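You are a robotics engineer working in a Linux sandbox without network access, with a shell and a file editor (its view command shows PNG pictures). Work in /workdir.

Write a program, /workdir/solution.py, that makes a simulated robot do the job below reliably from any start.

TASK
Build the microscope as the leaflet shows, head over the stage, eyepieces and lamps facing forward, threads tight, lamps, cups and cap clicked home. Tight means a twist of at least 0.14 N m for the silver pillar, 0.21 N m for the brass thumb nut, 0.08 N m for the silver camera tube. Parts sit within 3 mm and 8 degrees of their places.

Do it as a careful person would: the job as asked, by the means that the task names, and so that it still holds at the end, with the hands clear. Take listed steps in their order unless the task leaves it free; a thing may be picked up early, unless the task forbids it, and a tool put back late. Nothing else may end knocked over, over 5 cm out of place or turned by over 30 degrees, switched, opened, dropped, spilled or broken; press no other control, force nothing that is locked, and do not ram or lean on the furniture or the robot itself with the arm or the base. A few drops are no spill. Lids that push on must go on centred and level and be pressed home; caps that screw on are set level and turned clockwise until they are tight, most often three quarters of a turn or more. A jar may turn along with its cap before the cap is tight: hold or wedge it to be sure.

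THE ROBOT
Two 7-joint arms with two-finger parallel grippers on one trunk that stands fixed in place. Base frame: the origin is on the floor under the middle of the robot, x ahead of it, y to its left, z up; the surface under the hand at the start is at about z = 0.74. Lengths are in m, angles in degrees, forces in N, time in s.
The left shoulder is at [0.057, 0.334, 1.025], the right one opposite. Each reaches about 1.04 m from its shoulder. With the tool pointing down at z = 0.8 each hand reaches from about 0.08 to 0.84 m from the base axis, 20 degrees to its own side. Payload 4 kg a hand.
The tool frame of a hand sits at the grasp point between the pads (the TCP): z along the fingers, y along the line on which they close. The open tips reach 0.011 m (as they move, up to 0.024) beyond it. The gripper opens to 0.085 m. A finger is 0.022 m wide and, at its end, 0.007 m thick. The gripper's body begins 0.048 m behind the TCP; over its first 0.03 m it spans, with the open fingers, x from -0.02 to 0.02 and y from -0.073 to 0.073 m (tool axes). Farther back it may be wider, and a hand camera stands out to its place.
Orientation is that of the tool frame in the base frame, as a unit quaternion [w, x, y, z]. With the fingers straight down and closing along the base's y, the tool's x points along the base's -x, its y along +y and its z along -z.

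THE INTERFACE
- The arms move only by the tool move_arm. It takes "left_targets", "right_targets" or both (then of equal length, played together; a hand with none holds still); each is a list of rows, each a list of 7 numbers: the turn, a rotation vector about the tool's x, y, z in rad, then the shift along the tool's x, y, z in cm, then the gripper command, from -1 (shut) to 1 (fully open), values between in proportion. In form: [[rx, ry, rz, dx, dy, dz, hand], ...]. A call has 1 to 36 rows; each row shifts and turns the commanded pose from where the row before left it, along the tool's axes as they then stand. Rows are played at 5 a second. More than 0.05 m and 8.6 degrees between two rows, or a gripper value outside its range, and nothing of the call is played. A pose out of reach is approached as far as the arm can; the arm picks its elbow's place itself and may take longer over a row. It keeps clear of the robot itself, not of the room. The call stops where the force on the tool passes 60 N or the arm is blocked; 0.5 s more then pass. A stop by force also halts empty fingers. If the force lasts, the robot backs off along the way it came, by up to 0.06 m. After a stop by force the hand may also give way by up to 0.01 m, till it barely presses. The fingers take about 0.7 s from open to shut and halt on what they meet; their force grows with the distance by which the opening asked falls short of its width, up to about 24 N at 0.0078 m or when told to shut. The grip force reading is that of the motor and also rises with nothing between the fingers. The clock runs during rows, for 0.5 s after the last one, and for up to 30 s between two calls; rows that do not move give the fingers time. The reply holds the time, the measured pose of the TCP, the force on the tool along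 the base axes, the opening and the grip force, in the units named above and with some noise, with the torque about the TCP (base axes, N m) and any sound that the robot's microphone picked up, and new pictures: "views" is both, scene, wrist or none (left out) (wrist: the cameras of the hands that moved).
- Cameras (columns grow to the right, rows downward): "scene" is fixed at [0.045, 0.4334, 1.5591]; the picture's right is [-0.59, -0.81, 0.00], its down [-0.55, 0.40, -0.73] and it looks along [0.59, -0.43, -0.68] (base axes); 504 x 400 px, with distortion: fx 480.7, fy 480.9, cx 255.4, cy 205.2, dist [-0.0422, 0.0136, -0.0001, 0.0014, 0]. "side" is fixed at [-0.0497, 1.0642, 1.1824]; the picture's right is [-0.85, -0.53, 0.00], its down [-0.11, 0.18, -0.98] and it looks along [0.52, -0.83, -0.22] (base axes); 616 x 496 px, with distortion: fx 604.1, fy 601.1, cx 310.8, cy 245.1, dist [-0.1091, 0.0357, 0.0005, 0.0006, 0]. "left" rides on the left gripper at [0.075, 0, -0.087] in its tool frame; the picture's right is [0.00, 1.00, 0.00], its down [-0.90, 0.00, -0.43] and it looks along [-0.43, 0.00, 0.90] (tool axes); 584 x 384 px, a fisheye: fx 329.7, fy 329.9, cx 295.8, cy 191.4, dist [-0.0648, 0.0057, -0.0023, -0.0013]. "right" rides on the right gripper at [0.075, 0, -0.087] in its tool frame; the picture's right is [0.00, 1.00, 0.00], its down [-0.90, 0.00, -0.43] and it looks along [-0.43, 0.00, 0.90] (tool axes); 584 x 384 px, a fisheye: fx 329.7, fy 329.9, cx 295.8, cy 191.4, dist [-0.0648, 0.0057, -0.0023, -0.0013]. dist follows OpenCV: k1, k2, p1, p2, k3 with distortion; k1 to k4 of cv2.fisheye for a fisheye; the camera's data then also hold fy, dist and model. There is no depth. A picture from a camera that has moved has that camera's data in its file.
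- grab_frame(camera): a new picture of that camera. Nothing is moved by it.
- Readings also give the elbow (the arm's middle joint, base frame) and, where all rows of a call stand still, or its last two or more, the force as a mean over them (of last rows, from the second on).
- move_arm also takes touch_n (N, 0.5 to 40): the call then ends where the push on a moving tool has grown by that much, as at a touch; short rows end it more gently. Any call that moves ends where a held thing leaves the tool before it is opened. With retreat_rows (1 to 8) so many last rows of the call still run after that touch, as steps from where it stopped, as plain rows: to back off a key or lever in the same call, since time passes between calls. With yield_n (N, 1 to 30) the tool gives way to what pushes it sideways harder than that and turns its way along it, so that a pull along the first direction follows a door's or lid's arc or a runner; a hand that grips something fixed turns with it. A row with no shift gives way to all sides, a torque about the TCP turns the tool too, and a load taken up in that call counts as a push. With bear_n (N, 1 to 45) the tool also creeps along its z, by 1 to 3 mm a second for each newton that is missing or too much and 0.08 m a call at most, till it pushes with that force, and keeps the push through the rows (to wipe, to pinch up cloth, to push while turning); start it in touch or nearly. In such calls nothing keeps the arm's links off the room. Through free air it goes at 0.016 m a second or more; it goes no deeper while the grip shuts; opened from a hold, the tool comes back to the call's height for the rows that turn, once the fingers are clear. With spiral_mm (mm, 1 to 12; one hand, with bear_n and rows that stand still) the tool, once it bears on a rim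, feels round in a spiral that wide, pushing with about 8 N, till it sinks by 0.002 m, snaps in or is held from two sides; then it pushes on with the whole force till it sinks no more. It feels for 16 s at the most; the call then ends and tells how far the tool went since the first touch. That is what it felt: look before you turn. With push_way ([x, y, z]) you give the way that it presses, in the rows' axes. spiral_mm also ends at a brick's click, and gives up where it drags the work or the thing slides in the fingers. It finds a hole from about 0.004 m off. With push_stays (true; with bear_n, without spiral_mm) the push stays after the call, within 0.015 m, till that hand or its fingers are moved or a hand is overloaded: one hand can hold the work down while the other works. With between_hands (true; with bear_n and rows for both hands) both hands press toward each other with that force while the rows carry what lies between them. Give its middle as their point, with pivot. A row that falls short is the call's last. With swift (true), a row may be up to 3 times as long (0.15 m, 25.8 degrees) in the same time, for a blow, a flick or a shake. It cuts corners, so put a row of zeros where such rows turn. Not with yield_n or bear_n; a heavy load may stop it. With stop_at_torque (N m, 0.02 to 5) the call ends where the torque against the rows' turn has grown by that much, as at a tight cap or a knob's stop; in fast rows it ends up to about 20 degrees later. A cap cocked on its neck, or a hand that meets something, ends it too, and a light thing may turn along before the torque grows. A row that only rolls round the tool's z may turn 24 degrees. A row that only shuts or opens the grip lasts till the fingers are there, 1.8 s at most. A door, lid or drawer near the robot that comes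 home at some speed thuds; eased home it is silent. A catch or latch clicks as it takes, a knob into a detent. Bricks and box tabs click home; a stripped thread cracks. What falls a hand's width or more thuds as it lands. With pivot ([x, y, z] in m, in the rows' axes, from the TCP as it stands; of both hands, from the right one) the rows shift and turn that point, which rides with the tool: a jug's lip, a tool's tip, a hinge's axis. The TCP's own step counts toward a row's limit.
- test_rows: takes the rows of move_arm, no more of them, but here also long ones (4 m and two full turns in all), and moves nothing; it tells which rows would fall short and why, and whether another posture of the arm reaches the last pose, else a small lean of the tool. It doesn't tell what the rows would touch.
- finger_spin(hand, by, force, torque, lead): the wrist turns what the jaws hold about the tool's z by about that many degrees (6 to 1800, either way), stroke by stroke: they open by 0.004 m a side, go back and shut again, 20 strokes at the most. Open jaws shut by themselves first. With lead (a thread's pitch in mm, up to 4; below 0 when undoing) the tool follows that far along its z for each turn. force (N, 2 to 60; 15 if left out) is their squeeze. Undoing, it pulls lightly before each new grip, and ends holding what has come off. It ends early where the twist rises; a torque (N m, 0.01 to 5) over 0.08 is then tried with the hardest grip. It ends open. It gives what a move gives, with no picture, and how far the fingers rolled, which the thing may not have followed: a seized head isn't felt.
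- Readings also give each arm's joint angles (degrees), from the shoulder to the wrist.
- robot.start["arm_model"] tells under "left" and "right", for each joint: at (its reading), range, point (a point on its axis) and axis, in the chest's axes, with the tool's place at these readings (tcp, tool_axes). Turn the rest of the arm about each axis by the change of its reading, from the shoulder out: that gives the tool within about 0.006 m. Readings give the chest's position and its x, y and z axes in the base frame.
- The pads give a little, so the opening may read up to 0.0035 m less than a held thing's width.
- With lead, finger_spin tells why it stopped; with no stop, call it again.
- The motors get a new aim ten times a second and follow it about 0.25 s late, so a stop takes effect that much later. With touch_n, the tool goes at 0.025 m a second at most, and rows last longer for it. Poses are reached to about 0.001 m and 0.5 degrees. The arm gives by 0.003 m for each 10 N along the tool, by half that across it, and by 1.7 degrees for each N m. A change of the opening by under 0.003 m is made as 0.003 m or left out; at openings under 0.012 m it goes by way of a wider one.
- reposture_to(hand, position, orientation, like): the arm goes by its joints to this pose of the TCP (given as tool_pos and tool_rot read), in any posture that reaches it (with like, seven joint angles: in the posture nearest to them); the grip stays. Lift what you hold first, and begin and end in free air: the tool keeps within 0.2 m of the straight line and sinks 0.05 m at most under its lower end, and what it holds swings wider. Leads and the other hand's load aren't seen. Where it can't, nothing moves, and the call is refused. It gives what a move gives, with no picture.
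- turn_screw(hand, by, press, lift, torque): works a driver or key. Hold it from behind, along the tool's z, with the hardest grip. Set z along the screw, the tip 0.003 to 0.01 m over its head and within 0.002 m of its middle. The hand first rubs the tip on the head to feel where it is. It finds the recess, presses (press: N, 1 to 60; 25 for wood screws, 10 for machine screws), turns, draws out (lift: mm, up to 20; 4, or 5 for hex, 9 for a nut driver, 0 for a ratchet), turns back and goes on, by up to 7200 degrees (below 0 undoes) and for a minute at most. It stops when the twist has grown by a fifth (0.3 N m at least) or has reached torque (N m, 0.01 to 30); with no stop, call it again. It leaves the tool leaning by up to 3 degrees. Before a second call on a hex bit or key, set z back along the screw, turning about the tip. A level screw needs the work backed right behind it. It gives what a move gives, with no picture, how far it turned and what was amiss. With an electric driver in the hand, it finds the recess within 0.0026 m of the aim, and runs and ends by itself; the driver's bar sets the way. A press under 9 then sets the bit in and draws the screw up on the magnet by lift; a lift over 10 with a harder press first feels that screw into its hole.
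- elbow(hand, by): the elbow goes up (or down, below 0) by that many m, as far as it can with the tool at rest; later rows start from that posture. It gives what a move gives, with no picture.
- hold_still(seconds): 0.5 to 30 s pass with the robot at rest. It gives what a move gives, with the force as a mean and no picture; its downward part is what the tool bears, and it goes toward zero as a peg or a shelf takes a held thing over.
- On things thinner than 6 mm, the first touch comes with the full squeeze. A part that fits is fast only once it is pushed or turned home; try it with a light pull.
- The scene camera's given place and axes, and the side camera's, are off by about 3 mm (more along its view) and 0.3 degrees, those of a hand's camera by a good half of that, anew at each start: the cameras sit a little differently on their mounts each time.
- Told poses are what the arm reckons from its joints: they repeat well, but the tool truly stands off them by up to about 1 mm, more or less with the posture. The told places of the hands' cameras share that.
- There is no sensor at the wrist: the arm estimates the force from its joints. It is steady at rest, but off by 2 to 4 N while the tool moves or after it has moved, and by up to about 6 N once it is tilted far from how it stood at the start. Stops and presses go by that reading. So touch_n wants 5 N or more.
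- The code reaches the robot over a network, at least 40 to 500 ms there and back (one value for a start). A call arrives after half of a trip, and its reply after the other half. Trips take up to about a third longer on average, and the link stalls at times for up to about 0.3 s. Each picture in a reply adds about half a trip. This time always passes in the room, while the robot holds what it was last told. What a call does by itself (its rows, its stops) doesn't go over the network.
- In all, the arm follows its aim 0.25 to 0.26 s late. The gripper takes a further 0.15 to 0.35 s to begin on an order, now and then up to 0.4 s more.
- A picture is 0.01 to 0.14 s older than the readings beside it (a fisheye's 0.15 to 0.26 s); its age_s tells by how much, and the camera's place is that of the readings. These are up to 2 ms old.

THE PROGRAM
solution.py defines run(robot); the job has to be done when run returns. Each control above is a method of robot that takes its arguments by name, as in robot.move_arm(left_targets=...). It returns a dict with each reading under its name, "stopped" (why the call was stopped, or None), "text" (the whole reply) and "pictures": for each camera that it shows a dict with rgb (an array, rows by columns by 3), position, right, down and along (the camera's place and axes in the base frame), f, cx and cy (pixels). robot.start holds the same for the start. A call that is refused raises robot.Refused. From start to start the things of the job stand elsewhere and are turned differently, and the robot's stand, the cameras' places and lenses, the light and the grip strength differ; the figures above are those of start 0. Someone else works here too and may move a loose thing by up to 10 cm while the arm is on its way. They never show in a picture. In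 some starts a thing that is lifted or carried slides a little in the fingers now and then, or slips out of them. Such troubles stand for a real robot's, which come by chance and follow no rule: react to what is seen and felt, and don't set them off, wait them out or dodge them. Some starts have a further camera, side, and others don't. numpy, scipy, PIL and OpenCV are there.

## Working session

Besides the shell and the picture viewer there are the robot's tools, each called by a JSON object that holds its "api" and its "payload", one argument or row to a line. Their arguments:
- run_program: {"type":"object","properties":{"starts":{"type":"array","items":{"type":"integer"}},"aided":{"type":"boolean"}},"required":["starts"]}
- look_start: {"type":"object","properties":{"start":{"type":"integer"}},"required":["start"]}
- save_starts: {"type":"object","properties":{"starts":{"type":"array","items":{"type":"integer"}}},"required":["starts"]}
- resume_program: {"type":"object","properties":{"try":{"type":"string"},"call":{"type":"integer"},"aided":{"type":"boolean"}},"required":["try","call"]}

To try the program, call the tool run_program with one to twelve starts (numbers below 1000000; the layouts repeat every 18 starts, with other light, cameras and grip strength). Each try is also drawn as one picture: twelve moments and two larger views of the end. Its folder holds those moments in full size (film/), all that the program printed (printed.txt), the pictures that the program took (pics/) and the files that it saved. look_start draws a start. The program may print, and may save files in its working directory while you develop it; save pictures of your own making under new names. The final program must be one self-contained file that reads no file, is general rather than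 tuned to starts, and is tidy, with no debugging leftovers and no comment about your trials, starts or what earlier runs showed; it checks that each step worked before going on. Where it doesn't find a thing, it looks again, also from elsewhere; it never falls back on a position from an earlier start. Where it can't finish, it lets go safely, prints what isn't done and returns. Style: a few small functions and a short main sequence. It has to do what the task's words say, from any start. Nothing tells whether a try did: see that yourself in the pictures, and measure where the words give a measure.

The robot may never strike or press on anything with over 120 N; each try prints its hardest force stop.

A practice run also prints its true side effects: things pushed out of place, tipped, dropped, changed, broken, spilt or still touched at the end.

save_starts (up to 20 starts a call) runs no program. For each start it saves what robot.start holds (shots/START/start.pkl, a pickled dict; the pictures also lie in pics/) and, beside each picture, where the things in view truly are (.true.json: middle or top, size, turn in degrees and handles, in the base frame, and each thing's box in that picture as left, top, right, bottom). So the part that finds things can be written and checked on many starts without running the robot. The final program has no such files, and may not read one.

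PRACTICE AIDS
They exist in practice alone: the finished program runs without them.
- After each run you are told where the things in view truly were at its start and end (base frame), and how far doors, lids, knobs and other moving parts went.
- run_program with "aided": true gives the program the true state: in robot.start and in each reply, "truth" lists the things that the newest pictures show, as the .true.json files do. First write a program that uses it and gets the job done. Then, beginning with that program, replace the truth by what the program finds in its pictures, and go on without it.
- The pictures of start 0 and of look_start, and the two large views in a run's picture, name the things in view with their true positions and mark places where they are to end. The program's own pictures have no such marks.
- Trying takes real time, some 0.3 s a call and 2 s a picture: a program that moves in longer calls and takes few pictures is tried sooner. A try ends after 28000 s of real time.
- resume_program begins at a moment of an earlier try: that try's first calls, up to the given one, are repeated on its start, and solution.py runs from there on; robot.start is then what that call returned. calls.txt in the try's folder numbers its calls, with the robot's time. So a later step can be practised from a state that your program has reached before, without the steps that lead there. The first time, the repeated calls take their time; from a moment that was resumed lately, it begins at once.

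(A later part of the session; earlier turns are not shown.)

```bash
cd /workdir && ls && wc -l src/*.py && cat src/a_geom.py src/b_parts.py
```

```text
dev.py
e1.py
e10.py
e11.py
e12.py
e13.py
e2.py
e3.py
e4.py
e5.py
e6.py
e7.py
e8.py
e9.py
fitted.pkl
geo.py
lib0.py
lib1.py
meas.py
mk.sh
mont.py
old_geom.py
par.sh
pics
runs
shots
solution.py
src
start0
t1.py
t10.py
t11.py
t12.py
t13.py
t14.py
t15.py
t2.py
t3.py
t4.py
t5.py
t6.py
t7.py
t8.py
t9.py
v
  225 src/a_geom.py
   96 src/b_parts.py
  141 src/c_arm.py
  226 src/d_sight.py
  688 total
"""Builds the microscope of the leaflet with two arms and their hand cameras.

Every part is a small model made of cylinders and boxes. The same models serve to find the parts in
the pictures, to choose grips and ways that touch nothing, and to check each step afterwards.
"""
import copy
import itertools
from dataclasses import dataclass, field

import cv2
import numpy as np
from scipy.spatial.transform import Rotation

MM = 0.001
UP = np.array([0.0, 0.0, 1.0])
TABLE = 0.74


class Trouble(Exception):
    """An action did not work out as it should."""


# ---------------------------------------------------------------- poses (4 x 4 matrices)

def pose(x=0.0, y=0.0, z=0.0, yaw=0.0, pitch=0.0, roll=0.0):
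    T = np.eye(4)
    T[:3, :3] = Rotation.from_euler("ZYX", [yaw, pitch, roll], degrees=True).as_matrix()
    T[:3, 3] = x, y, z
    return T


def at(x=0.0, y=0.0, z=0.0, yaw=0.0, pitch=0.0, roll=0.0):
    """A pose given in mm."""
    return pose(x * MM, y * MM, z * MM, yaw, pitch, roll)


def nudge(v):
    """The pose for a shift v[:3] and a rotation vector v[3:]."""
    T = np.eye(4)
    T[:3, :3] = Rotation.from_rotvec(v[3:]).as_matrix()
    T[:3, 3] = v[:3]
    return T


def turn_of(T):
    return Rotation.from_matrix(T[..., :3, :3]).as_rotvec()


def inv(T):
    return np.linalg.inv(T)


def apply(T, points):
    return np.asarray(points) @ T[:3, :3].T + T[:3, 3]


def shifted(T, by):
    T = T.copy()
    T[..., :3, 3] += by
    return T


def norm(v):
    return np.linalg.norm(v, axis=-1)


def dot(u, v):
    return (u * v).sum(-1)


def unit(v):
    return v / (norm(v)[..., None] + 1e-12)


def wrap(degrees):
    return (degrees + 180.0) % 360.0 - 180.0


def yaw_of(T):
    return float(np.degrees(np.arctan2(T[1, 0], T[0, 0])))


def angle(u, v, about=None):
    """The angle from u to v in degrees, with a sign if an axis is given."""
    across = np.cross(u, v)
    return np.degrees(np.arctan2(norm(across) if about is None else dot(across, about), dot(u, v)))


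def gap(A, B):
    return norm(A[..., :3, 3] - B[..., :3, 3])


# ---------------------------------------------------------------- solids

class Round:
    """A cylinder or cone about z from z0 to z1, perhaps with a bore; sizes in mm."""

    def __init__(self, colour, z0, z1, r0, r1=None, bore=0.0, place=np.eye(4)):
        self.colour, self.place = colour, place
        self.z0, self.z1, self.bore = z0 * MM, z1 * MM, bore * MM
        self.r0, self.r1 = r0 * MM, (r0 if r1 is None else r1) * MM
        self.slope = (self.r1 - self.r0) / (self.z1 - self.z0)
        r = max(self.r0, self.r1)
        self.low, self.high = np.array([-r, -r, self.z0]), np.array([r, r, self.z1])

    def hit(self, eye, rays):
        """How far each ray goes until it meets the solid, and the normal there (shortened in the dim bore)."""
        depths = []
        for r, k in ((self.r0, self.slope), (self.bore or np.nan, 0.0)):
            s, ds = r + k * (eye[2] - self.z0), k * rays[:, 2]
            a = rays[:, 0] ** 2 + rays[:, 1] ** 2 - ds ** 2
            b = rays[:, :2] @ eye[:2] - s * ds
            root = np.sqrt(b * b - a * (eye[:2] @ eye[:2] - s * s))
            for t in ((-b - root) / a, (-b + root) / a):
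                z = eye[2] + t * rays[:, 2]
                depths.append(np.where((z >= self.z0) & (z <= self.z1) & (t > 0), t, np.inf))
        for z, r in ((self.z0, self.r0), (self.z1, self.r1)):
            t = (z - eye[2]) / rays[:, 2]
            out = np.hypot(eye[0] + t * rays[:, 0], eye[1] + t * rays[:, 1])
            depths.append(np.where((out <= r) & (out >= self.bore) & (t > 0), t, np.inf))
        depth, face = np.min(depths, 0), np.argmin(depths, 0)
        outward = unit((eye + depth[:, None] * rays) * [1, 1, 0])
        normal = outward * np.array([1, 1, -1, -1, 0, 0])[face, None]
        normal[:, 2] = np.array([-self.slope, -self.slope, 0, 0, -1, 1])[face]
        return depth, unit(normal) * np.array([1, 1, 0.5, 0.5, 1, 1])[face, None]

    def edges(self, eye, step):
        """Points on the rims and on the outline as seen from the eye, with their tangents."""
        found = []
        for z, r in ((self.z0, self.r0), (self.z1, self.r1), (self.z0, self.bore), (self.z1, self.bore)):
            if r > 0:
                a = np.linspace(0, 2 * np.pi, max(12, int(2 * np.pi * r / step)), endpoint=False)
                found.append(np.c_[r * np.cos(a), r * np.sin(a), 0 * a + z, -np.sin(a), np.cos(a), 0 * a])
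        c = (self.r0 + self.slope * (eye[2] - self.z0)) / (np.hypot(eye[0], eye[1]) + 1e-9)
        if abs(c) < 1:
            for a in np.arctan2(eye[1], eye[0]) + np.array([-1, 1]) * np.arccos(c):
                ends = np.outer([self.r0, self.r1], [np.cos(a), np.sin(a), 0]) + np.outer([self.z0, self.z1], UP)
                found.append(line(*ends, step))
        return np.vstack(found)

    def distance(self, p):
        """How far points are from the solid, a narrow bore counted as filled."""
        r = np.hypot(p[..., 0], p[..., 1])
        out = np.maximum(r - self.high[0], self.bore - r if self.bore > 0.02 else -1.0)
        return outside(np.stack([out, np.maximum(self.z0 - p[..., 2], p[..., 2] - self.z1)], -1))


class Box:
    """A box between the given bounds, in mm."""

    def __init__(self, colour, xs, ys, zs, place=np.eye(4)):
        self.colour, self.place = colour, place
        self.low, self.high = np.sort(np.array([xs, ys, zs], float)).T * MM

    def hit(self, eye, rays):
        a, b = (self.low - eye) / rays, (self.high - eye) / rays
        enter, leave = np.minimum(a, b), np.maximum(a, b).min(1)
        t = enter.max(1)
        return np.where((t < leave) & (t > 0), t, np.inf), -np.sign(rays) * np.eye(3)[enter.argmax(1)]

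    def edges(self, eye, step):
        found = []
        for corner in np.array(list(np.ndindex(2, 2, 2))):
            start = np.where(corner, self.high, self.low)
            found += [line(start, np.where(np.arange(3) == axis, self.high, start), step)
                      for axis in np.flatnonzero(corner == 0)]
        return np.vstack(found)

    def distance(self, p):
        return outside(np.maximum(self.low - p, p - self.high))


def outside(excess):
    return norm(np.maximum(excess, 0)) + np.minimum(excess.max(-1), 0)


def line(a, b, step):
    n = max(1, int(norm(b - a) / step))
    return np.c_[a + np.outer((np.arange(n) + 0.5) / n, b - a), np.tile(unit(b - a), (n, 1))]


def placed(solids, T):
    """A scene: solids, each with its pose in the robot's base frame."""
    return [(solid, T @ solid.place) for solid in solids]


def ball(solid, T):
    return apply(T, (solid.low + solid.high) / 2), norm(solid.high - solid.low) / 2


def cast(scene, eye, rays):
    """For each ray the depth, the index of the solid that it meets (-1 for none) and the normal there."""
    depth, which, normal = np.full(len(rays), np.inf), np.full(len(rays), -1), np.zeros((len(rays), 3))
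    with np.errstate(all="ignore"):
        for k, (solid, T) in enumerate(scene):
            centre, radius = ball(solid, T)
            offset = centre - eye
            near = np.flatnonzero(offset @ offset - np.maximum(rays @ offset, 0) ** 2 < radius ** 2)
            if len(near):
                t, n = solid.hit((eye - T[:3, 3]) @ T[:3, :3], rays[near] @ T[:3, :3])
                nearer = t < depth[near]
                near = near[nearer]
                depth[near], which[near], normal[near] = t[nearer], k, n[nearer] @ T[:3, :3].T
    return depth, which, normal


def clearance(scene, points, radii=0.0, enough=0.03):
    """For each set of points (sets x points x 3) its distance from the scene, up to `enough`."""
    radii = np.broadcast_to(radii, points.shape[1])
    least = np.full(len(points), enough)
    middle = points.mean(1)
    spread = (norm(points - middle[:, None]) + radii).max(1)
    for solid, T in scene:
        back = inv(T)
        near = np.flatnonzero(solid.distance(apply(back, middle)) - spread < least)
        if len(near):
            least[near] = np.minimum(least[near], (solid.distance(apply(back, points[near])) - radii).min(1))
    return least


def skin(solids, step=0.008):
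    """Points on the edges and walls of solids."""
    eyes = [np.array([np.cos(a), np.sin(a), 0.0]) for a in np.radians([0, 45, 90, 135])]
    points = np.vstack([apply(s.place, s.edges(eye, step)[:, :3]) for s in solids for eye in eyes])
    return points[np.unique(np.round(points / (0.6 * step)), axis=0, return_index=True)[1]]


# ---------------------------------------------------------------- the things (mm; x is forward, z up)

# Colours as they compare with the table top; the last figure tells how much a surface shines.
GREY, WHITE, PAPER = (1.0, 1.0, 1.0, 0), (1.58, 1.52, 1.43, 0), (2.2, 2.1, 1.95, 0)
BLACK, RUBBER, LENS = (0.41, 0.4, 0.4, 0), (0.66, 0.65, 0.67, 0), (0.23, 0.31, 0.41, 0)
WOOD, RED = (1.08, 0.8, 0.53, 0), (1.44, 0.53, 0.42, 0)
BLUE, GREEN = (0.43, 0.7, 1.15, 0), (0.56, 0.98, 0.73, 0)
STEEL, BRASS = (1.0, 0.97, 0.93, 1), (1.0, 0.75, 0.23, 1)
UNKNOWN = (np.nan,) * 4

BOTH = (-1, 1)
LAMP_HEAD = at(12.7, 0, 84.6, pitch=-54.3)
EYE_TUBES = [at(35, 32 * side, 147, pitch=35) for side in BOTH]

SHAPES = {
    "base": [Box(WHITE, (-115, 115), (-90, 90), (6, 22)), Round(WHITE, 22, 30, 21, place=at(-75)),
             Round(STEEL, 30, 43, 4.5, place=at(-75)), Round(BLACK, 22, 24, 34, bore=29.6, place=at(40)),
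             *[Round(BLACK, 22, 22.2, 6, place=at(0, 66 * side)) for side in BOTH],
             *[Round(BLACK, 22, 22.2, 5.25, place=at(-8, 20 * side)) for side in BOTH]],
    "tray": [Box(WOOD, (-115, 35), (-115, 115), (0, 8)), Box(WOOD, (-108, -82), (-110, 110), (8, 24))],
    "foot": [Round(WOOD, 0, 8, 32), Round(WOOD, 8, 16, 4)],
    "leaflet": [Box(PAPER, (0, 3), (-210, 210), (0, 90), place=at(pitch=30)),
                Box(UNKNOWN, (0, 3), (-210, 210), (90, 297), place=at(pitch=30)),
                Box(UNKNOWN, (45, 148), (-208, 208), (0, 75))],
    "plate": [Round(BLACK, 0, 6, 29)],
    "clip": [Round(STEEL, -13, 0, 2.5), Round(STEEL, 0, 15.3, 4.8), Round(STEEL, 15.3, 22, 6.4),
             Box(STEEL, (4, 46), (-4, 4), (5.6, 6.6))],
    "pillar": [Round(STEEL, 0, 148, 12.5), Round(STEEL, 148, 178, 4)],
    "lamp": [Round(STEEL, -10, 0, 3), Round(BLACK, 0, 26, 11), Round(BLACK, 26, 32.5, 11, 3.3),
             Round(STEEL, 32.5, 75, 3), Round(BLACK, -16.5, 0, 8.8, place=LAMP_HEAD),
             Round(BLACK, 0, 5.7, 8.8, 5, place=LAMP_HEAD)],
    "sleeve": [Round(BLUE, 0, 95, 17, bore=12.9), Round(BLACK, 1, 2, 12.4)],
    "ring": [Round(RED, 0, 4, 20, bore=12.9)],
    "focus arm": [Round(WHITE, 0, 50, 22, bore=12.8), Box(WHITE, (15, 72), (-18.5, 18.5), (1, 48)),
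                  Box(WHITE, (72, 83), (-12, 12), (2, 20)), Round(WHITE, 0, 22, 34.5, bore=26, place=at(115)),
                  *[Round(BLACK, 18.5, 35, 15, place=at(52, 0, 25, roll=90 * side)) for side in BOTH]],
    "washer": [Round(STEEL, 0, 3, 17, bore=4.3)],
    "nut": [Round(BRASS, 0, 3, 9), Round(BRASS, 3, 14, 15.8, bore=4)],
    "cap": [Round(BLACK, 0, 13, 7.9), Round(BLACK, 13, 16, 7.9, 5)],
    "head": [Round(BLACK, 0, 50, 24), Round(WHITE, 50, 90, 31), Box(WHITE, (-28, 28), (-48, 48), (90, 118)),
             Round(STEEL, 118, 126, 11, place=at(-11)),
             *[Round(BLACK, -44, 0, 15, bore=11.8, place=mouth) for mouth in EYE_TUBES]],
    "tube": [Round(STEEL, 0, 48, 14.5, bore=11.8), Round(BLACK, 1, 2, 11.8)],
    "camera": [Round(STEEL, 0, 19, 11.3), Round(GREEN, 19, 23, 14, 21.8), Round(GREEN, 23, 52, 21.8),
               Round(BLACK, 52, 52.2, 17)],
    "eyepiece": [Round(STEEL, 0, 20, 11.5), Round(BLACK, 20, 35, 14.3), Round(WHITE, 35, 37, 14.4),
                 Round(BLACK, 37, 44, 14.3), Round(BLACK, 44, 50, 13), Round(LENS, 50, 50.2, 9)],
    "cup": [Round(RUBBER, 0, 9.5, 16.3, bore=13.3), Round(RUBBER, 9.5, 15.7, 17.5, 18.7, bore=14)],
}
ON_TRAY = [("plate", at(0, -75, 16)), ("ring", at(0, 0, 16)), ("washer", at(0, 70, 16)),
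           ("clip", at(-95, -90, 24)), ("clip", at(-95, -40, 24)),
           ("lamp", at(-95, 20, 24)), ("lamp", at(-95, 80, 24))]


def finger_reach(width):
    """How far the finger tips stand beyond the TCP at an opening."""
    return 0.0245 - 0.0575 + np.sqrt(0.0575 ** 2 - (width / 2 - 0.0057) ** 2)


def hand_shape(width):
    """The gripper at an opening, in the tool frame."""
    inner, tip = width / 2 / MM, finger_reach(width) / MM
    solids = [Box(UNKNOWN, (-19, 19), (-16, 16), (-70, -48)), Box(UNKNOWN, (-32, 32), (-40, 40), (-140, -72)),
              Box(UNKNOWN, (62, 100), (-24, 24), (-130, -89)), Box(UNKNOWN, (-62, -30), (-22, 22), (-150, -88)),
              Box(UNKNOWN, (30, 84), (-46, 46), (-190, -140)), Round(UNKNOWN, -200, -140, 47)]
    for s in BOTH:
        lean = np.degrees(np.arcsin((inner - 5.7) / 57.5))
        solids += [Box(UNKNOWN, (-11, 11), (s * inner, s * (inner + 7.5)), (tip - 38, tip)),
                   Box(UNKNOWN, (-8, 8), (s * (inner + 7), s * (inner + 15)), (tip - 38, tip - 12)),
                   Box(UNKNOWN, (-14, 14), (s * (inner + 1), s * (inner + 32)), (tip - 58, tip - 39)),
                   Box(UNKNOWN, (-15, 15), (-6, 6), (0, 58), place=at(0, s * 13.2, -77.8, roll=-s * lean)),
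                   Box(UNKNOWN, (-12, 12), (s * (inner + 14), s * (inner / 5 + 64)), (-92, tip - 56))]
    return solids


class Part:
    """A thing whose pose is kept relative to what bears it: another part, a hand, or the table (None)."""

    def __init__(self, kind, T, parent=None):
        self.kind, self.built_in = kind, False
        self.put(T, parent)

    @property
    def T(self):
        return self.place if self.parent is None else self.parent.T @ self.place

    def put(self, T, parent):
        self.parent, self.place = parent, T if parent is None else inv(parent.T) @ T

    def rides_on(self, other):
        return self is other or self.parent is other or isinstance(self.parent, Part) and self.parent.rides_on(other)

    def scene(self):
        return placed(SHAPES[self.kind], self.T)
```

```bash
cd /workdir && cat src/c_arm.py src/d_sight.py
```

```text
# ---------------------------------------------------------------- the arms

DOWN = pose(pitch=180)  # fingers straight down, camera toward the robot
LENS_PLACE = at(75, 0, -87, pitch=-25.5) @ at(yaw=90)
WRIST, OPEN, SPAN = 0.3095, 0.085, 0.722


def glide(A, B, shares, long_way=False):
    """Poses on the straight way from A to each B: the tool's axis swings while the tool rolls about it."""
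    a, b = A[:3, 2], B[:, :3, 2]
    swing = unit(np.cross(a, b)) * np.radians(angle(a, b))[:, None]
    roll = angle(Rotation.from_rotvec(swing).apply(A[:3, 0].copy()), B[:, :3, 0], b)
    roll = np.radians(roll - 360 * np.sign(roll) * long_way)
    way = np.tile(np.eye(4), (len(B), len(shares), 1, 1))
    for k, u in enumerate(shares):
        way[:, k, :3, :3] = (Rotation.from_rotvec(u * swing).as_matrix() @ A[:3, :3]
                             @ Rotation.from_rotvec(np.outer(u * roll, UP)).as_matrix())
        way[:, k, :3, 3] = (1 - u) * A[:3, 3] + u * B[:, :3, 3]
    return way


def steps(A, B, length=0.035, long_way=False):
    """Poses from A to B, near enough to each other to be the rows of a call."""
    turn = np.degrees(norm(turn_of(inv(A) @ B)))
    turn = 375 - turn + angle(A[:3, 2], B[:3, 2]) if long_way else turn
    count = int(np.ceil(max(gap(A, B) / length, turn / 7.0, 1)))
    return glide(A, B[None], np.arange(1, count + 1) / count, long_way)[0]


def rod(a, b, radius):
    """A cylinder from a to b, as a scene."""
    x, y, z = b - a
    along = pose(*a, np.degrees(np.arctan2(y, x)), np.degrees(np.arctan2(np.hypot(x, y), z)))
    return placed([Round(UNKNOWN, -radius / 2, norm(b - a) / MM + radius / 2, radius)], along)


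class Arm:
    """One arm: its readings, its kinematics and its plain moves."""

    def __init__(self, robot, side):
        self.robot, self.side, self.opening, self.mount = robot, side, OPEN, np.eye(4)
        model, chest = robot.start["arm_model"][side], pose(*robot.start["chest position"])
        chest[:3, :3] = Rotation.from_matrix(np.transpose(robot.start["chest axes"])).as_matrix()
        self.zero, self.limits = np.radians(model["at"]), np.radians(model["range"])
        self.points, self.axes = apply(chest, model["point"]), unit(np.array(model["axis"]) @ chest[:3, :3].T)
        self.twists = np.zeros((7, 4, 4))
        self.twists[:, :3, :3] = np.cross(np.eye(3), self.axes[:, None])
        self.twists[:, :3, 3] = np.cross(self.points, self.axes)
        self.shoulder = self.points[1]
        self.read(robot.start)
        self.tool_zero = self.T
        self.rest = pose(0.45, self.shoulder[1], 1.06, yaw=180) @ DOWN
        self.rest_joints = np.radians([0, 10, 0, 85, 0, 85, 0])
        self.rest_joints = self.follow(self.rest_joints, np.array([[self.rest] * 12]))[0][0, -1]

    def read(self, reply):
        w, x, y, z = reply[self.side + "_tool_rot"]
        self.T = pose(*reply[self.side + "_tool_pos"])
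        self.T[:3, :3] = Rotation.from_quat([x, y, z, w]).as_matrix()
        self.q = np.radians(reply[self.side + "_joint angles"])
        self.width = reply[self.side + "_gripper_width"]
        self.force = np.array(reply[self.side + "_contact_force"])
        return reply

    def chain(self, q):
        """The tool's pose and the joints' points and axes for each row of joint angles."""
        turns = (q - self.zero)[..., None, None]
        moves = np.eye(4) + np.sin(turns) * self.twists + (1 - np.cos(turns)) * (self.twists @ self.twists)
        moves = np.stack(list(itertools.accumulate(moves.swapaxes(0, 1), np.matmul)), 1)
        points = (moves[..., :3, :3] @ self.points[..., None])[..., 0] + moves[..., :3, 3]
        return moves[:, -1] @ self.tool_zero, points, (moves[..., :3, :3] @ self.axes[..., None])[..., 0]

    def follow(self, q, ways):
        """Joint angles, joint points and strain along ways (ways x poses), with the elbow kept up."""
        q, found = np.broadcast_to(q, (len(ways), 7)), []
        for goal in ways.swapaxes(0, 1):
            for lift in (2.0, 0.0, 0.0):
                T, points, axes = self.chain(q)
                miss = np.c_[goal[:, :3, 3] - T[:, :3, 3], np.cross(T[:, :3, :3], goal[:, :3, :3], axis=1).sum(2) / 2]
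                J = np.concatenate([np.cross(axes, T[:, None, :3, 3] - points), axes], 2).swapaxes(1, 2)
                rise = np.cross(axes, points[:, 3:4] - points)[..., 2] * (np.arange(7) < 3)
                rise *= lift * (abs(q[:, 5:6]) > 0.5)
                rest = np.linalg.solve(J @ J.swapaxes(1, 2) + 1e-5 * np.eye(6), miss[..., None] - J @ rise[..., None])
                q = q + np.clip(rise + (J.swapaxes(1, 2) @ rest)[..., 0], -0.4, 0.4)
            found.append((q, points, self.strain(q, points) + 100 * norm(miss)))
        return [np.stack(column, 1) for column in zip(*found)]

    def strain(self, q, points):
        """From 0 for an easy posture to 1 and more for one at the arm's limits."""
        room = np.degrees(np.minimum(q - self.limits[:, 0], self.limits[:, 1] - q)) / [12, 8, 12, 14, 20, 5, 18]
        straight = np.hypot(np.sin(q[:, 5]), np.cos(q[:, 4])) / 0.25
        return (1 / np.maximum(np.c_[room, straight], 0.1) ** 2).max(1)

    def span(self, T):
        return norm(T[..., :3, 3] - WRIST * T[..., :3, 2] - self.shoulder)

    def body(self):
        """The arm as it stands, as a scene."""
        points = self.chain(self.q[None])[1][0]
        links = [solid for a, b in ((1, 3), (3, 5), (5, 6)) for solid in rod(points[a], points[b], 58)]
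        return links + placed(hand_shape(self.width), self.T)

    def play(self, poses, **options):
        """Moves through the poses; returns the last reply."""
        hand, before, rows = 2 * np.clip(self.opening / OPEN, 0, 1) - 1, self.T, []
        for T in poses:
            step, before = inv(before) @ T, T
            rows.append([float(v) for v in (*turn_of(step), *100 * step[:3, 3], hand)])
        for first in range(0, len(rows), 36):
            reply = self.read(self.robot.move_arm(**{self.side + "_targets": rows[first:first + 36]}, **options))
            if reply["stopped"]:
                break
        return reply

    def go(self, T, length=0.035, exact=False, **options):
        """Goes straight to a pose, in rows of the given length."""
        reply = self.play([*steps(self.T, T, length), T], **options)
        for _ in range(2 * exact):
            if not reply["stopped"] and gap(self.T, T) > 0.0003:
                reply = self.play([T, T])
        if reply["stopped"] or gap(self.T, T) > 0.008:
            raise Trouble(f"the {self.side} hand did not get where it should: {reply['stopped']}")

    def sweep(self, poses):
        """Goes through free air, a stretch at a time, and keeps the elbow up."""
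        for stretch in np.array_split(poses, len(poses) // 9 + 1):
            reply = self.play([*stretch, stretch[-1]])
            if reply["stopped"] or gap(self.T, stretch[-1]) > 0.02:
                raise Trouble(f"the {self.side} arm was held up: {reply['stopped']}")
            self.raise_elbow()

    def raise_elbow(self):
        shoulder, elbow, wrist = self.chain(self.q[None])[1][0, [1, 3, 5]]
        if abs(self.q[5]) > 0.5 and angle(np.cross(wrist - shoulder, UP), np.cross(wrist - shoulder, elbow - shoulder)) > 24:
            self.read(self.robot.elbow(hand=self.side, by=0.2))

    def set_opening(self, opening):
        self.opening = opening
        self.play([self.T])


# ---------------------------------------------------------------- seeing

TABLE_TOP = placed([Box(GREY, (150, 1100), (-900, 1200), (-50, 0))], pose(z=TABLE))


class Picture:
    """A hand camera's picture, with the robot itself blanked out."""

    def __init__(self, shot, arm, robot_scene):
        turn = np.eye(4)
        turn[:3, :3] = Rotation.from_matrix(np.c_[shot["right"], shot["down"], shot["along"]]).as_matrix()
        self.arm, self.told = arm, shifted(turn, arm.T[:3, 3] - apply(turn, inv(LENS_PLACE)[:3, 3]))
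        self.focus, self.centre = np.array([shot["f"], shot["fy"]]), np.array([shot["cx"], shot["cy"]])
        self.dist, self.rgb = np.array(shot["dist"], float), cv2.GaussianBlur(np.float32(shot["rgb"]), (0, 0), 0.6)
        self.grid = np.stack(np.meshgrid(*[np.arange(1.5, n, 4) for n in self.rgb.shape[1::-1]]), -1)
        flat = cv2.fisheye.undistortPoints((self.grid.reshape(-1, 1, 2) - self.centre) / self.focus, np.eye(3), self.dist)
        self.rays = unit(np.c_[flat[:, 0], np.ones(len(flat))])
        self.rgb = self.blanked(robot_scene, 5).rgb

    def blanked(self, scene, margin=1):
        """A copy that shows nothing where the scene is, nor in the lens's dark corners."""
        hidden = (cast(scene, self.eye, self.rays @ self.T[:3, :3].T)[1] >= 0) | (self.rays[:, 2] < 0.5)
        hidden = cv2.resize(np.uint8(hidden).reshape(self.grid.shape[:2]), self.rgb.shape[1::-1])
        other = copy.copy(self)
        other.rgb = np.where(cv2.dilate(hidden, np.ones((2 * margin + 1,) * 2))[..., None], np.float32("nan"), self.rgb)
        return other

    @property
    def T(self):
        return self.told @ self.arm.mount

    @property
    def eye(self):
        return self.T[:3, 3]

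    def project(self, points):
        x, y, z = np.moveaxis(apply(inv(self.T), points).astype(np.float32), -1, 0)
        out = np.hypot(x, y) + 1e-9
        off = np.minimum(np.arctan2(out, z), 1.4)
        scale = off * np.polyval(np.float32([*self.dist[::-1], 1]), off * off) / out
        return np.stack([x * scale, y * scale], -1) * np.float32(self.focus) + np.float32(self.centre)

    def sample(self, points):
        """The colours at which points of the room appear; nan where they are out of sight."""
        spots = self.project(points).reshape(-1, 2)
        padded = np.resize(spots, (len(spots) // 1000 + 1, 1000, 2))
        colours = cv2.remap(self.rgb, padded, None, cv2.INTER_LINEAR, borderValue=(np.nan,) * 3)
        return colours.reshape(-1, 3)[:len(spots)].reshape(points.shape)

    def frames(self, points):
        return (abs(self.project(points) - self.centre) < self.centre + 10).all(-1)

    def shows(self, points):
        return np.isfinite(self.sample(np.asarray(points))[..., 0])


def tones(rgb):
    """Brightness and two hues, on a scale on which a change of the light only adds a constant."""
    return np.log(rgb + 20) @ np.float32([[0.33, 0.7, -0.6], [0.33, 0, 1.2], [0.33, -0.7, -0.6]])


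def render(scene, eye, rays):
    """The depth, the expected colour and the shine that each ray meets."""
    depth, which, normal = cast(scene, eye, rays)
    paint = np.array([solid.colour for solid, _ in scene] + [UNKNOWN])[which]
    light = norm(normal) * np.maximum(0.5 + 0.5 * normal[:, 2].clip(0) ** 2, 0.7 * paint[:, 3])
    return depth, 138 * paint[:, :3] * light[:, None], paint[:, 3]


def visible_edges(picture, part, scene):
    """Edge points of a part, a step of one pixel across each, and the colours expected on both sides."""
    eye, found = picture.eye, []
    pixel = norm(part.T[:3, 3] - eye) / picture.focus[0]
    for solid, T in part.scene():
        edges = solid.edges(apply(inv(T), eye), max(3 * pixel, 0.03 * norm(solid.high - solid.low)))
        found.append(np.c_[apply(T, edges[:, :3]), edges[:, 3:] @ T[:3, :3].T])
    points, tangents = np.hsplit(np.vstack(found), 2)
    across = np.cross(unit(points - eye), tangents)
    keep = picture.shows(points) & (norm(across) > 0.3)
    points, far = points[keep], norm(points[keep] - eye)
    across = unit(across[keep]) * far[:, None] / picture.focus[0]
    rays = unit(np.vstack([points, points - 1.5 * across, points + 1.5 * across]) - eye)
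    depth, colour, shine = (np.split(column, 3) for column in render(scene, eye, rays))
    contrast = tones(colour[2]) - tones(colour[1])
    unsure = ~(shine[1] + shine[2] == 0) & ~(norm(contrast) > 0.6)
    outline = abs(np.minimum(depth[1], 9) - np.minimum(depth[2], 9)) > 0.006
    keep = (depth[0] > far - 0.0008) & ((norm(contrast) > 0.15) | unsure & outline)
    step = np.where(unsure[:, None], np.nan, colour[2] - colour[1])
    return points[keep], across[keep], step[keep], contrast[keep]


class Edges:
    """How strongly a picture shows a part's edges, at offsets across them of up to `reach` pixels."""

    def __init__(self, picture, part, scene, reach):
        self.picture, self.part = picture, part
        self.points, self.across, step, contrast = visible_edges(picture, part, scene)
        self.offsets = np.arange(-reach, reach + 0.1, 0.5)
        wider = np.arange(-reach - 1.5, reach + 1.6, 0.5)
        colours = picture.sample(self.points[:, None] + wider[:, None] * self.across[:, None])
        slope, seen = colours[:, 4:-2] - colours[:, 2:-4], tones(colours[:, 6:]) - tones(colours[:, :-6])
        unsure = np.isnan(step[:, :1])
        self.slope = np.nan_to_num(np.where(unsure, norm(slope), dot(slope, unit(step)[:, None])))
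        alike = 2 * dot(seen, contrast[:, None]) / (dot(seen, seen) + dot(contrast, contrast)[:, None])
        self.alike = np.where(unsure, np.minimum(norm(seen) / 0.3, 0.8), alike)
        self.weight = np.where(unsure[:, 0], 0.3, np.minimum(norm(contrast), 0.8))

    def match(self, expected, spread):
        """For each point the offset of the likeliest edge near the expected one, and how well that agrees."""
        before, here, after = self.slope[:, :-2], self.slope[:, 1:-1], self.slope[:, 2:]
        offset = self.offsets[1:-1] + 0.25 * (after - before) / np.maximum(2 * here - before - after, 0.01)
        merit = np.nan_to_num(self.alike[:, 1:-1]).clip(0) * (here >= before) * (here > after) * (here > 2)
        merit = merit / (1 + ((offset - expected[:, None]) / spread) ** 2)
        best = np.arange(len(merit)), merit.argmax(1)
        return np.where(merit[best] > 0, offset[best], 0), merit[best]

    def motion(self, frame, sigmas):
        """By how many pixels each point moves across its edge per unit of a frame's six freedoms."""
        pull = self.across / dot(self.across, self.across)[:, None]
        return np.c_[pull @ frame[:3, :3], np.cross(self.points - frame[:3, 3], pull) @ frame[:3, :3]] * sigmas


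def freedom(shift, turn):
    """How far something may be off along and about three axes, given in mm and degrees."""
    return np.r_[np.array(shift) * MM, np.radians(turn)]


def fit(pictures, parts, around, free, mounts=(), reaches=(7, 3)):
    """Moves things until their edges lie on those in the pictures; returns how well they then agree (0 to 1).

    `free` lists (part, frame, freedom) for what may move; `mounts` lists arms whose camera may sit askew.
    """
    total = np.zeros(6 * (len(free) + len(mounts)))
    askew = freedom((1.5, 1.5, 1.5), (0.3, 0.3, 0.3))
    for reach in reaches:
        scene = around + [solid for part in parts for solid in part.scene()]
        sets = [Edges(picture, part, scene, reach) for picture in pictures for part in parts]
        J = np.vstack([np.hstack([e.motion(frame, sigmas) * e.part.rides_on(part) for part, frame, sigmas in free]
                                 + [-e.motion(e.picture.T, askew) * (e.picture.arm is arm) for arm in mounts])
                       for e in sets])
        weight = np.concatenate([e.weight * 40 / (len(e.weight) + 40) for e in sets])
        ends, change = np.cumsum([len(e.weight) for e in sets])[:-1], 0 * total
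        for spread in np.geomspace(reach / 1.5, reach / 3.5, 5):
            matches = [e.match(expected, spread) for e, expected in zip(sets, np.split(J @ change, ends))]
            offset, merit = map(np.concatenate, zip(*matches))
            w = 4 * weight * merit / (1 + ((offset - J @ change) / spread) ** 2) / spread ** 2
            change = np.linalg.solve((J.T * w) @ J + np.eye(len(total)), J.T @ (w * offset) - total)
        total += change
        for (part, frame, sigmas), by in zip(free, change.reshape(-1, 6)):
            part.put(frame @ nudge(sigmas * by) @ inv(frame) @ part.T, part.parent)
        for arm, by in zip(mounts, change.reshape(-1, 6)[len(free):]):
            arm.mount = arm.mount @ nudge(askew * by)
    return float(weight @ merit / (weight.sum() + 1))


def flat_poses(spots):
    """Poses on the table for rows of x, y and yaw."""
    poses = np.tile(pose(z=TABLE), (len(spots), 1, 1))
    poses[:, :2, 3], poses[:, :3, :3] = spots[:, :2], Rotation.from_euler("z", spots[:, 2], True).as_matrix()
    return poses


class Template:
    """How parts that rest on the table look from many sides: points on and beside them, and their tones."""

    def __init__(self, parts):
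        self.origin = pose(*parts[0].T[:2, 3], TABLE)
        outline = np.vstack([apply(part.T, skin(SHAPES[part.kind])) for part in parts])
        scene = TABLE_TOP + [solid for part in parts for solid in part.scene()]
        centre, self.step = outline.mean(0), np.clip(np.ptp(outline, axis=0)[:2].min() / 7, 0.003, 0.018)
        self.centre, k = centre - self.origin[:3, 3], np.arange(48)
        self.sides = Rotation.from_euler("yz", np.c_[np.sqrt(k / 48) * 62, k * 137.5], True).as_matrix()
        views = [self.view(scene, outline, centre + 0.33 * side[:, 2], side) for side in self.sides]
        self.points, self.tones = (np.float32(column) for column in zip(*views))

    def view(self, scene, outline, eye, side):
        flat, margin = (outline - eye) @ side, 1.5 * self.step / 0.33
        flat = flat[:, :2] / -flat[:, 2:]
        shares = (np.arange(400)[:, None] * [0.7549, 0.5698] + 0.5) % 1
        flat = flat.min(0) - margin + shares * (np.ptp(flat, axis=0) + 2 * margin)
        rays = unit(np.c_[flat, -np.ones(len(flat))] @ side.T)
        depth, colour, _ = render(scene, eye, rays)
        on = np.flatnonzero(np.isfinite(depth) & (eye[2] + depth * rays[:, 2] > TABLE + 0.0005))
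        apart = norm(flat[:, None] - flat[on])
        used = np.resize(np.flatnonzero((apart.min(1) < 1.3 * margin) & np.isfinite(colour[:, 0])), 120)
        points = eye + depth[on[apart.argmin(1)], None] * rays
        return points[used] - self.origin[:3, 3], tones(colour[used])

    def likeness(self, pictures, spots, used=120):
        """For each spot (x, y, yaw) how much the pictures look as if the parts stood there (1 at best)."""
        poses, total, views = flat_poses(spots).astype(np.float32), np.zeros(len(spots)), np.full(len(spots), 0.5)
        turns, places = poses[:, :3, :3], poses[:, :3, 3]
        for picture in pictures:
            near = np.flatnonzero(picture.frames(places + turns @ self.centre))
            toward = ((picture.eye - places[near])[:, None] @ turns[near])[:, 0] - self.centre
            side = (toward @ self.sides[:, :, 2].T).argmax(1)
            seen = tones(picture.sample(self.points[side, :used] @ turns[near].swapaxes(1, 2) + places[near, None]))
            there = np.isfinite(seen[..., :1])
            count = np.float32(there.sum(1, keepdims=True) + 1e-6)
            a, b = ((v - v.sum(1, keepdims=True) / count) * there
                    for v in (np.nan_to_num(seen), self.tones[side, :used] * there))
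            weight = (count[:, 0, 0] / used) ** 2
            total[near] += weight * 2 * (a * b).sum((1, 2)) / ((a * a + b * b).sum((1, 2)) + 0.002 * used)
            views[near] += weight
        return total / views


def search(pictures, parts, low, high, turns, count=4):
    """The likeliest poses of parts[0], which bears the others, if it rests as it does now anywhere in an area."""
    template = Template(parts)
    step = np.array([template.step, template.step, np.ptp(turns) / len(turns)])
    spots = np.stack(np.meshgrid(*[np.arange(a, b, step[0]) for a, b in zip(low, high)], turns), -1).reshape(-1, 3)
    for used in (10, 32):
        spots = spots[np.argsort(-template.likeness(pictures, spots, used))[:len(spots) // 10 + 200]]
    around = np.unique((np.array(list(np.ndindex(3, 3, 3))) - 1) * step, axis=0)
    rating, found = template.likeness(pictures, spots), []
    for _ in range(count):
        best = spots[rating.argmax()]
        rating[(norm(spots[:, :2] - best[:2]) < 4 * step[0]) & (abs(wrap(spots[:, 2] - best[2])) < 45)] = -1
        for finer in (around / 2, around / 2, around / 4, around / 4):
            best = best + finer[template.likeness(pictures, best + finer).argmax()]
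        found.append(best)
    search.last = template.likeness(pictures, np.array(found))
    return flat_poses(np.array(found)) @ inv(template.origin) @ parts[0].T
```

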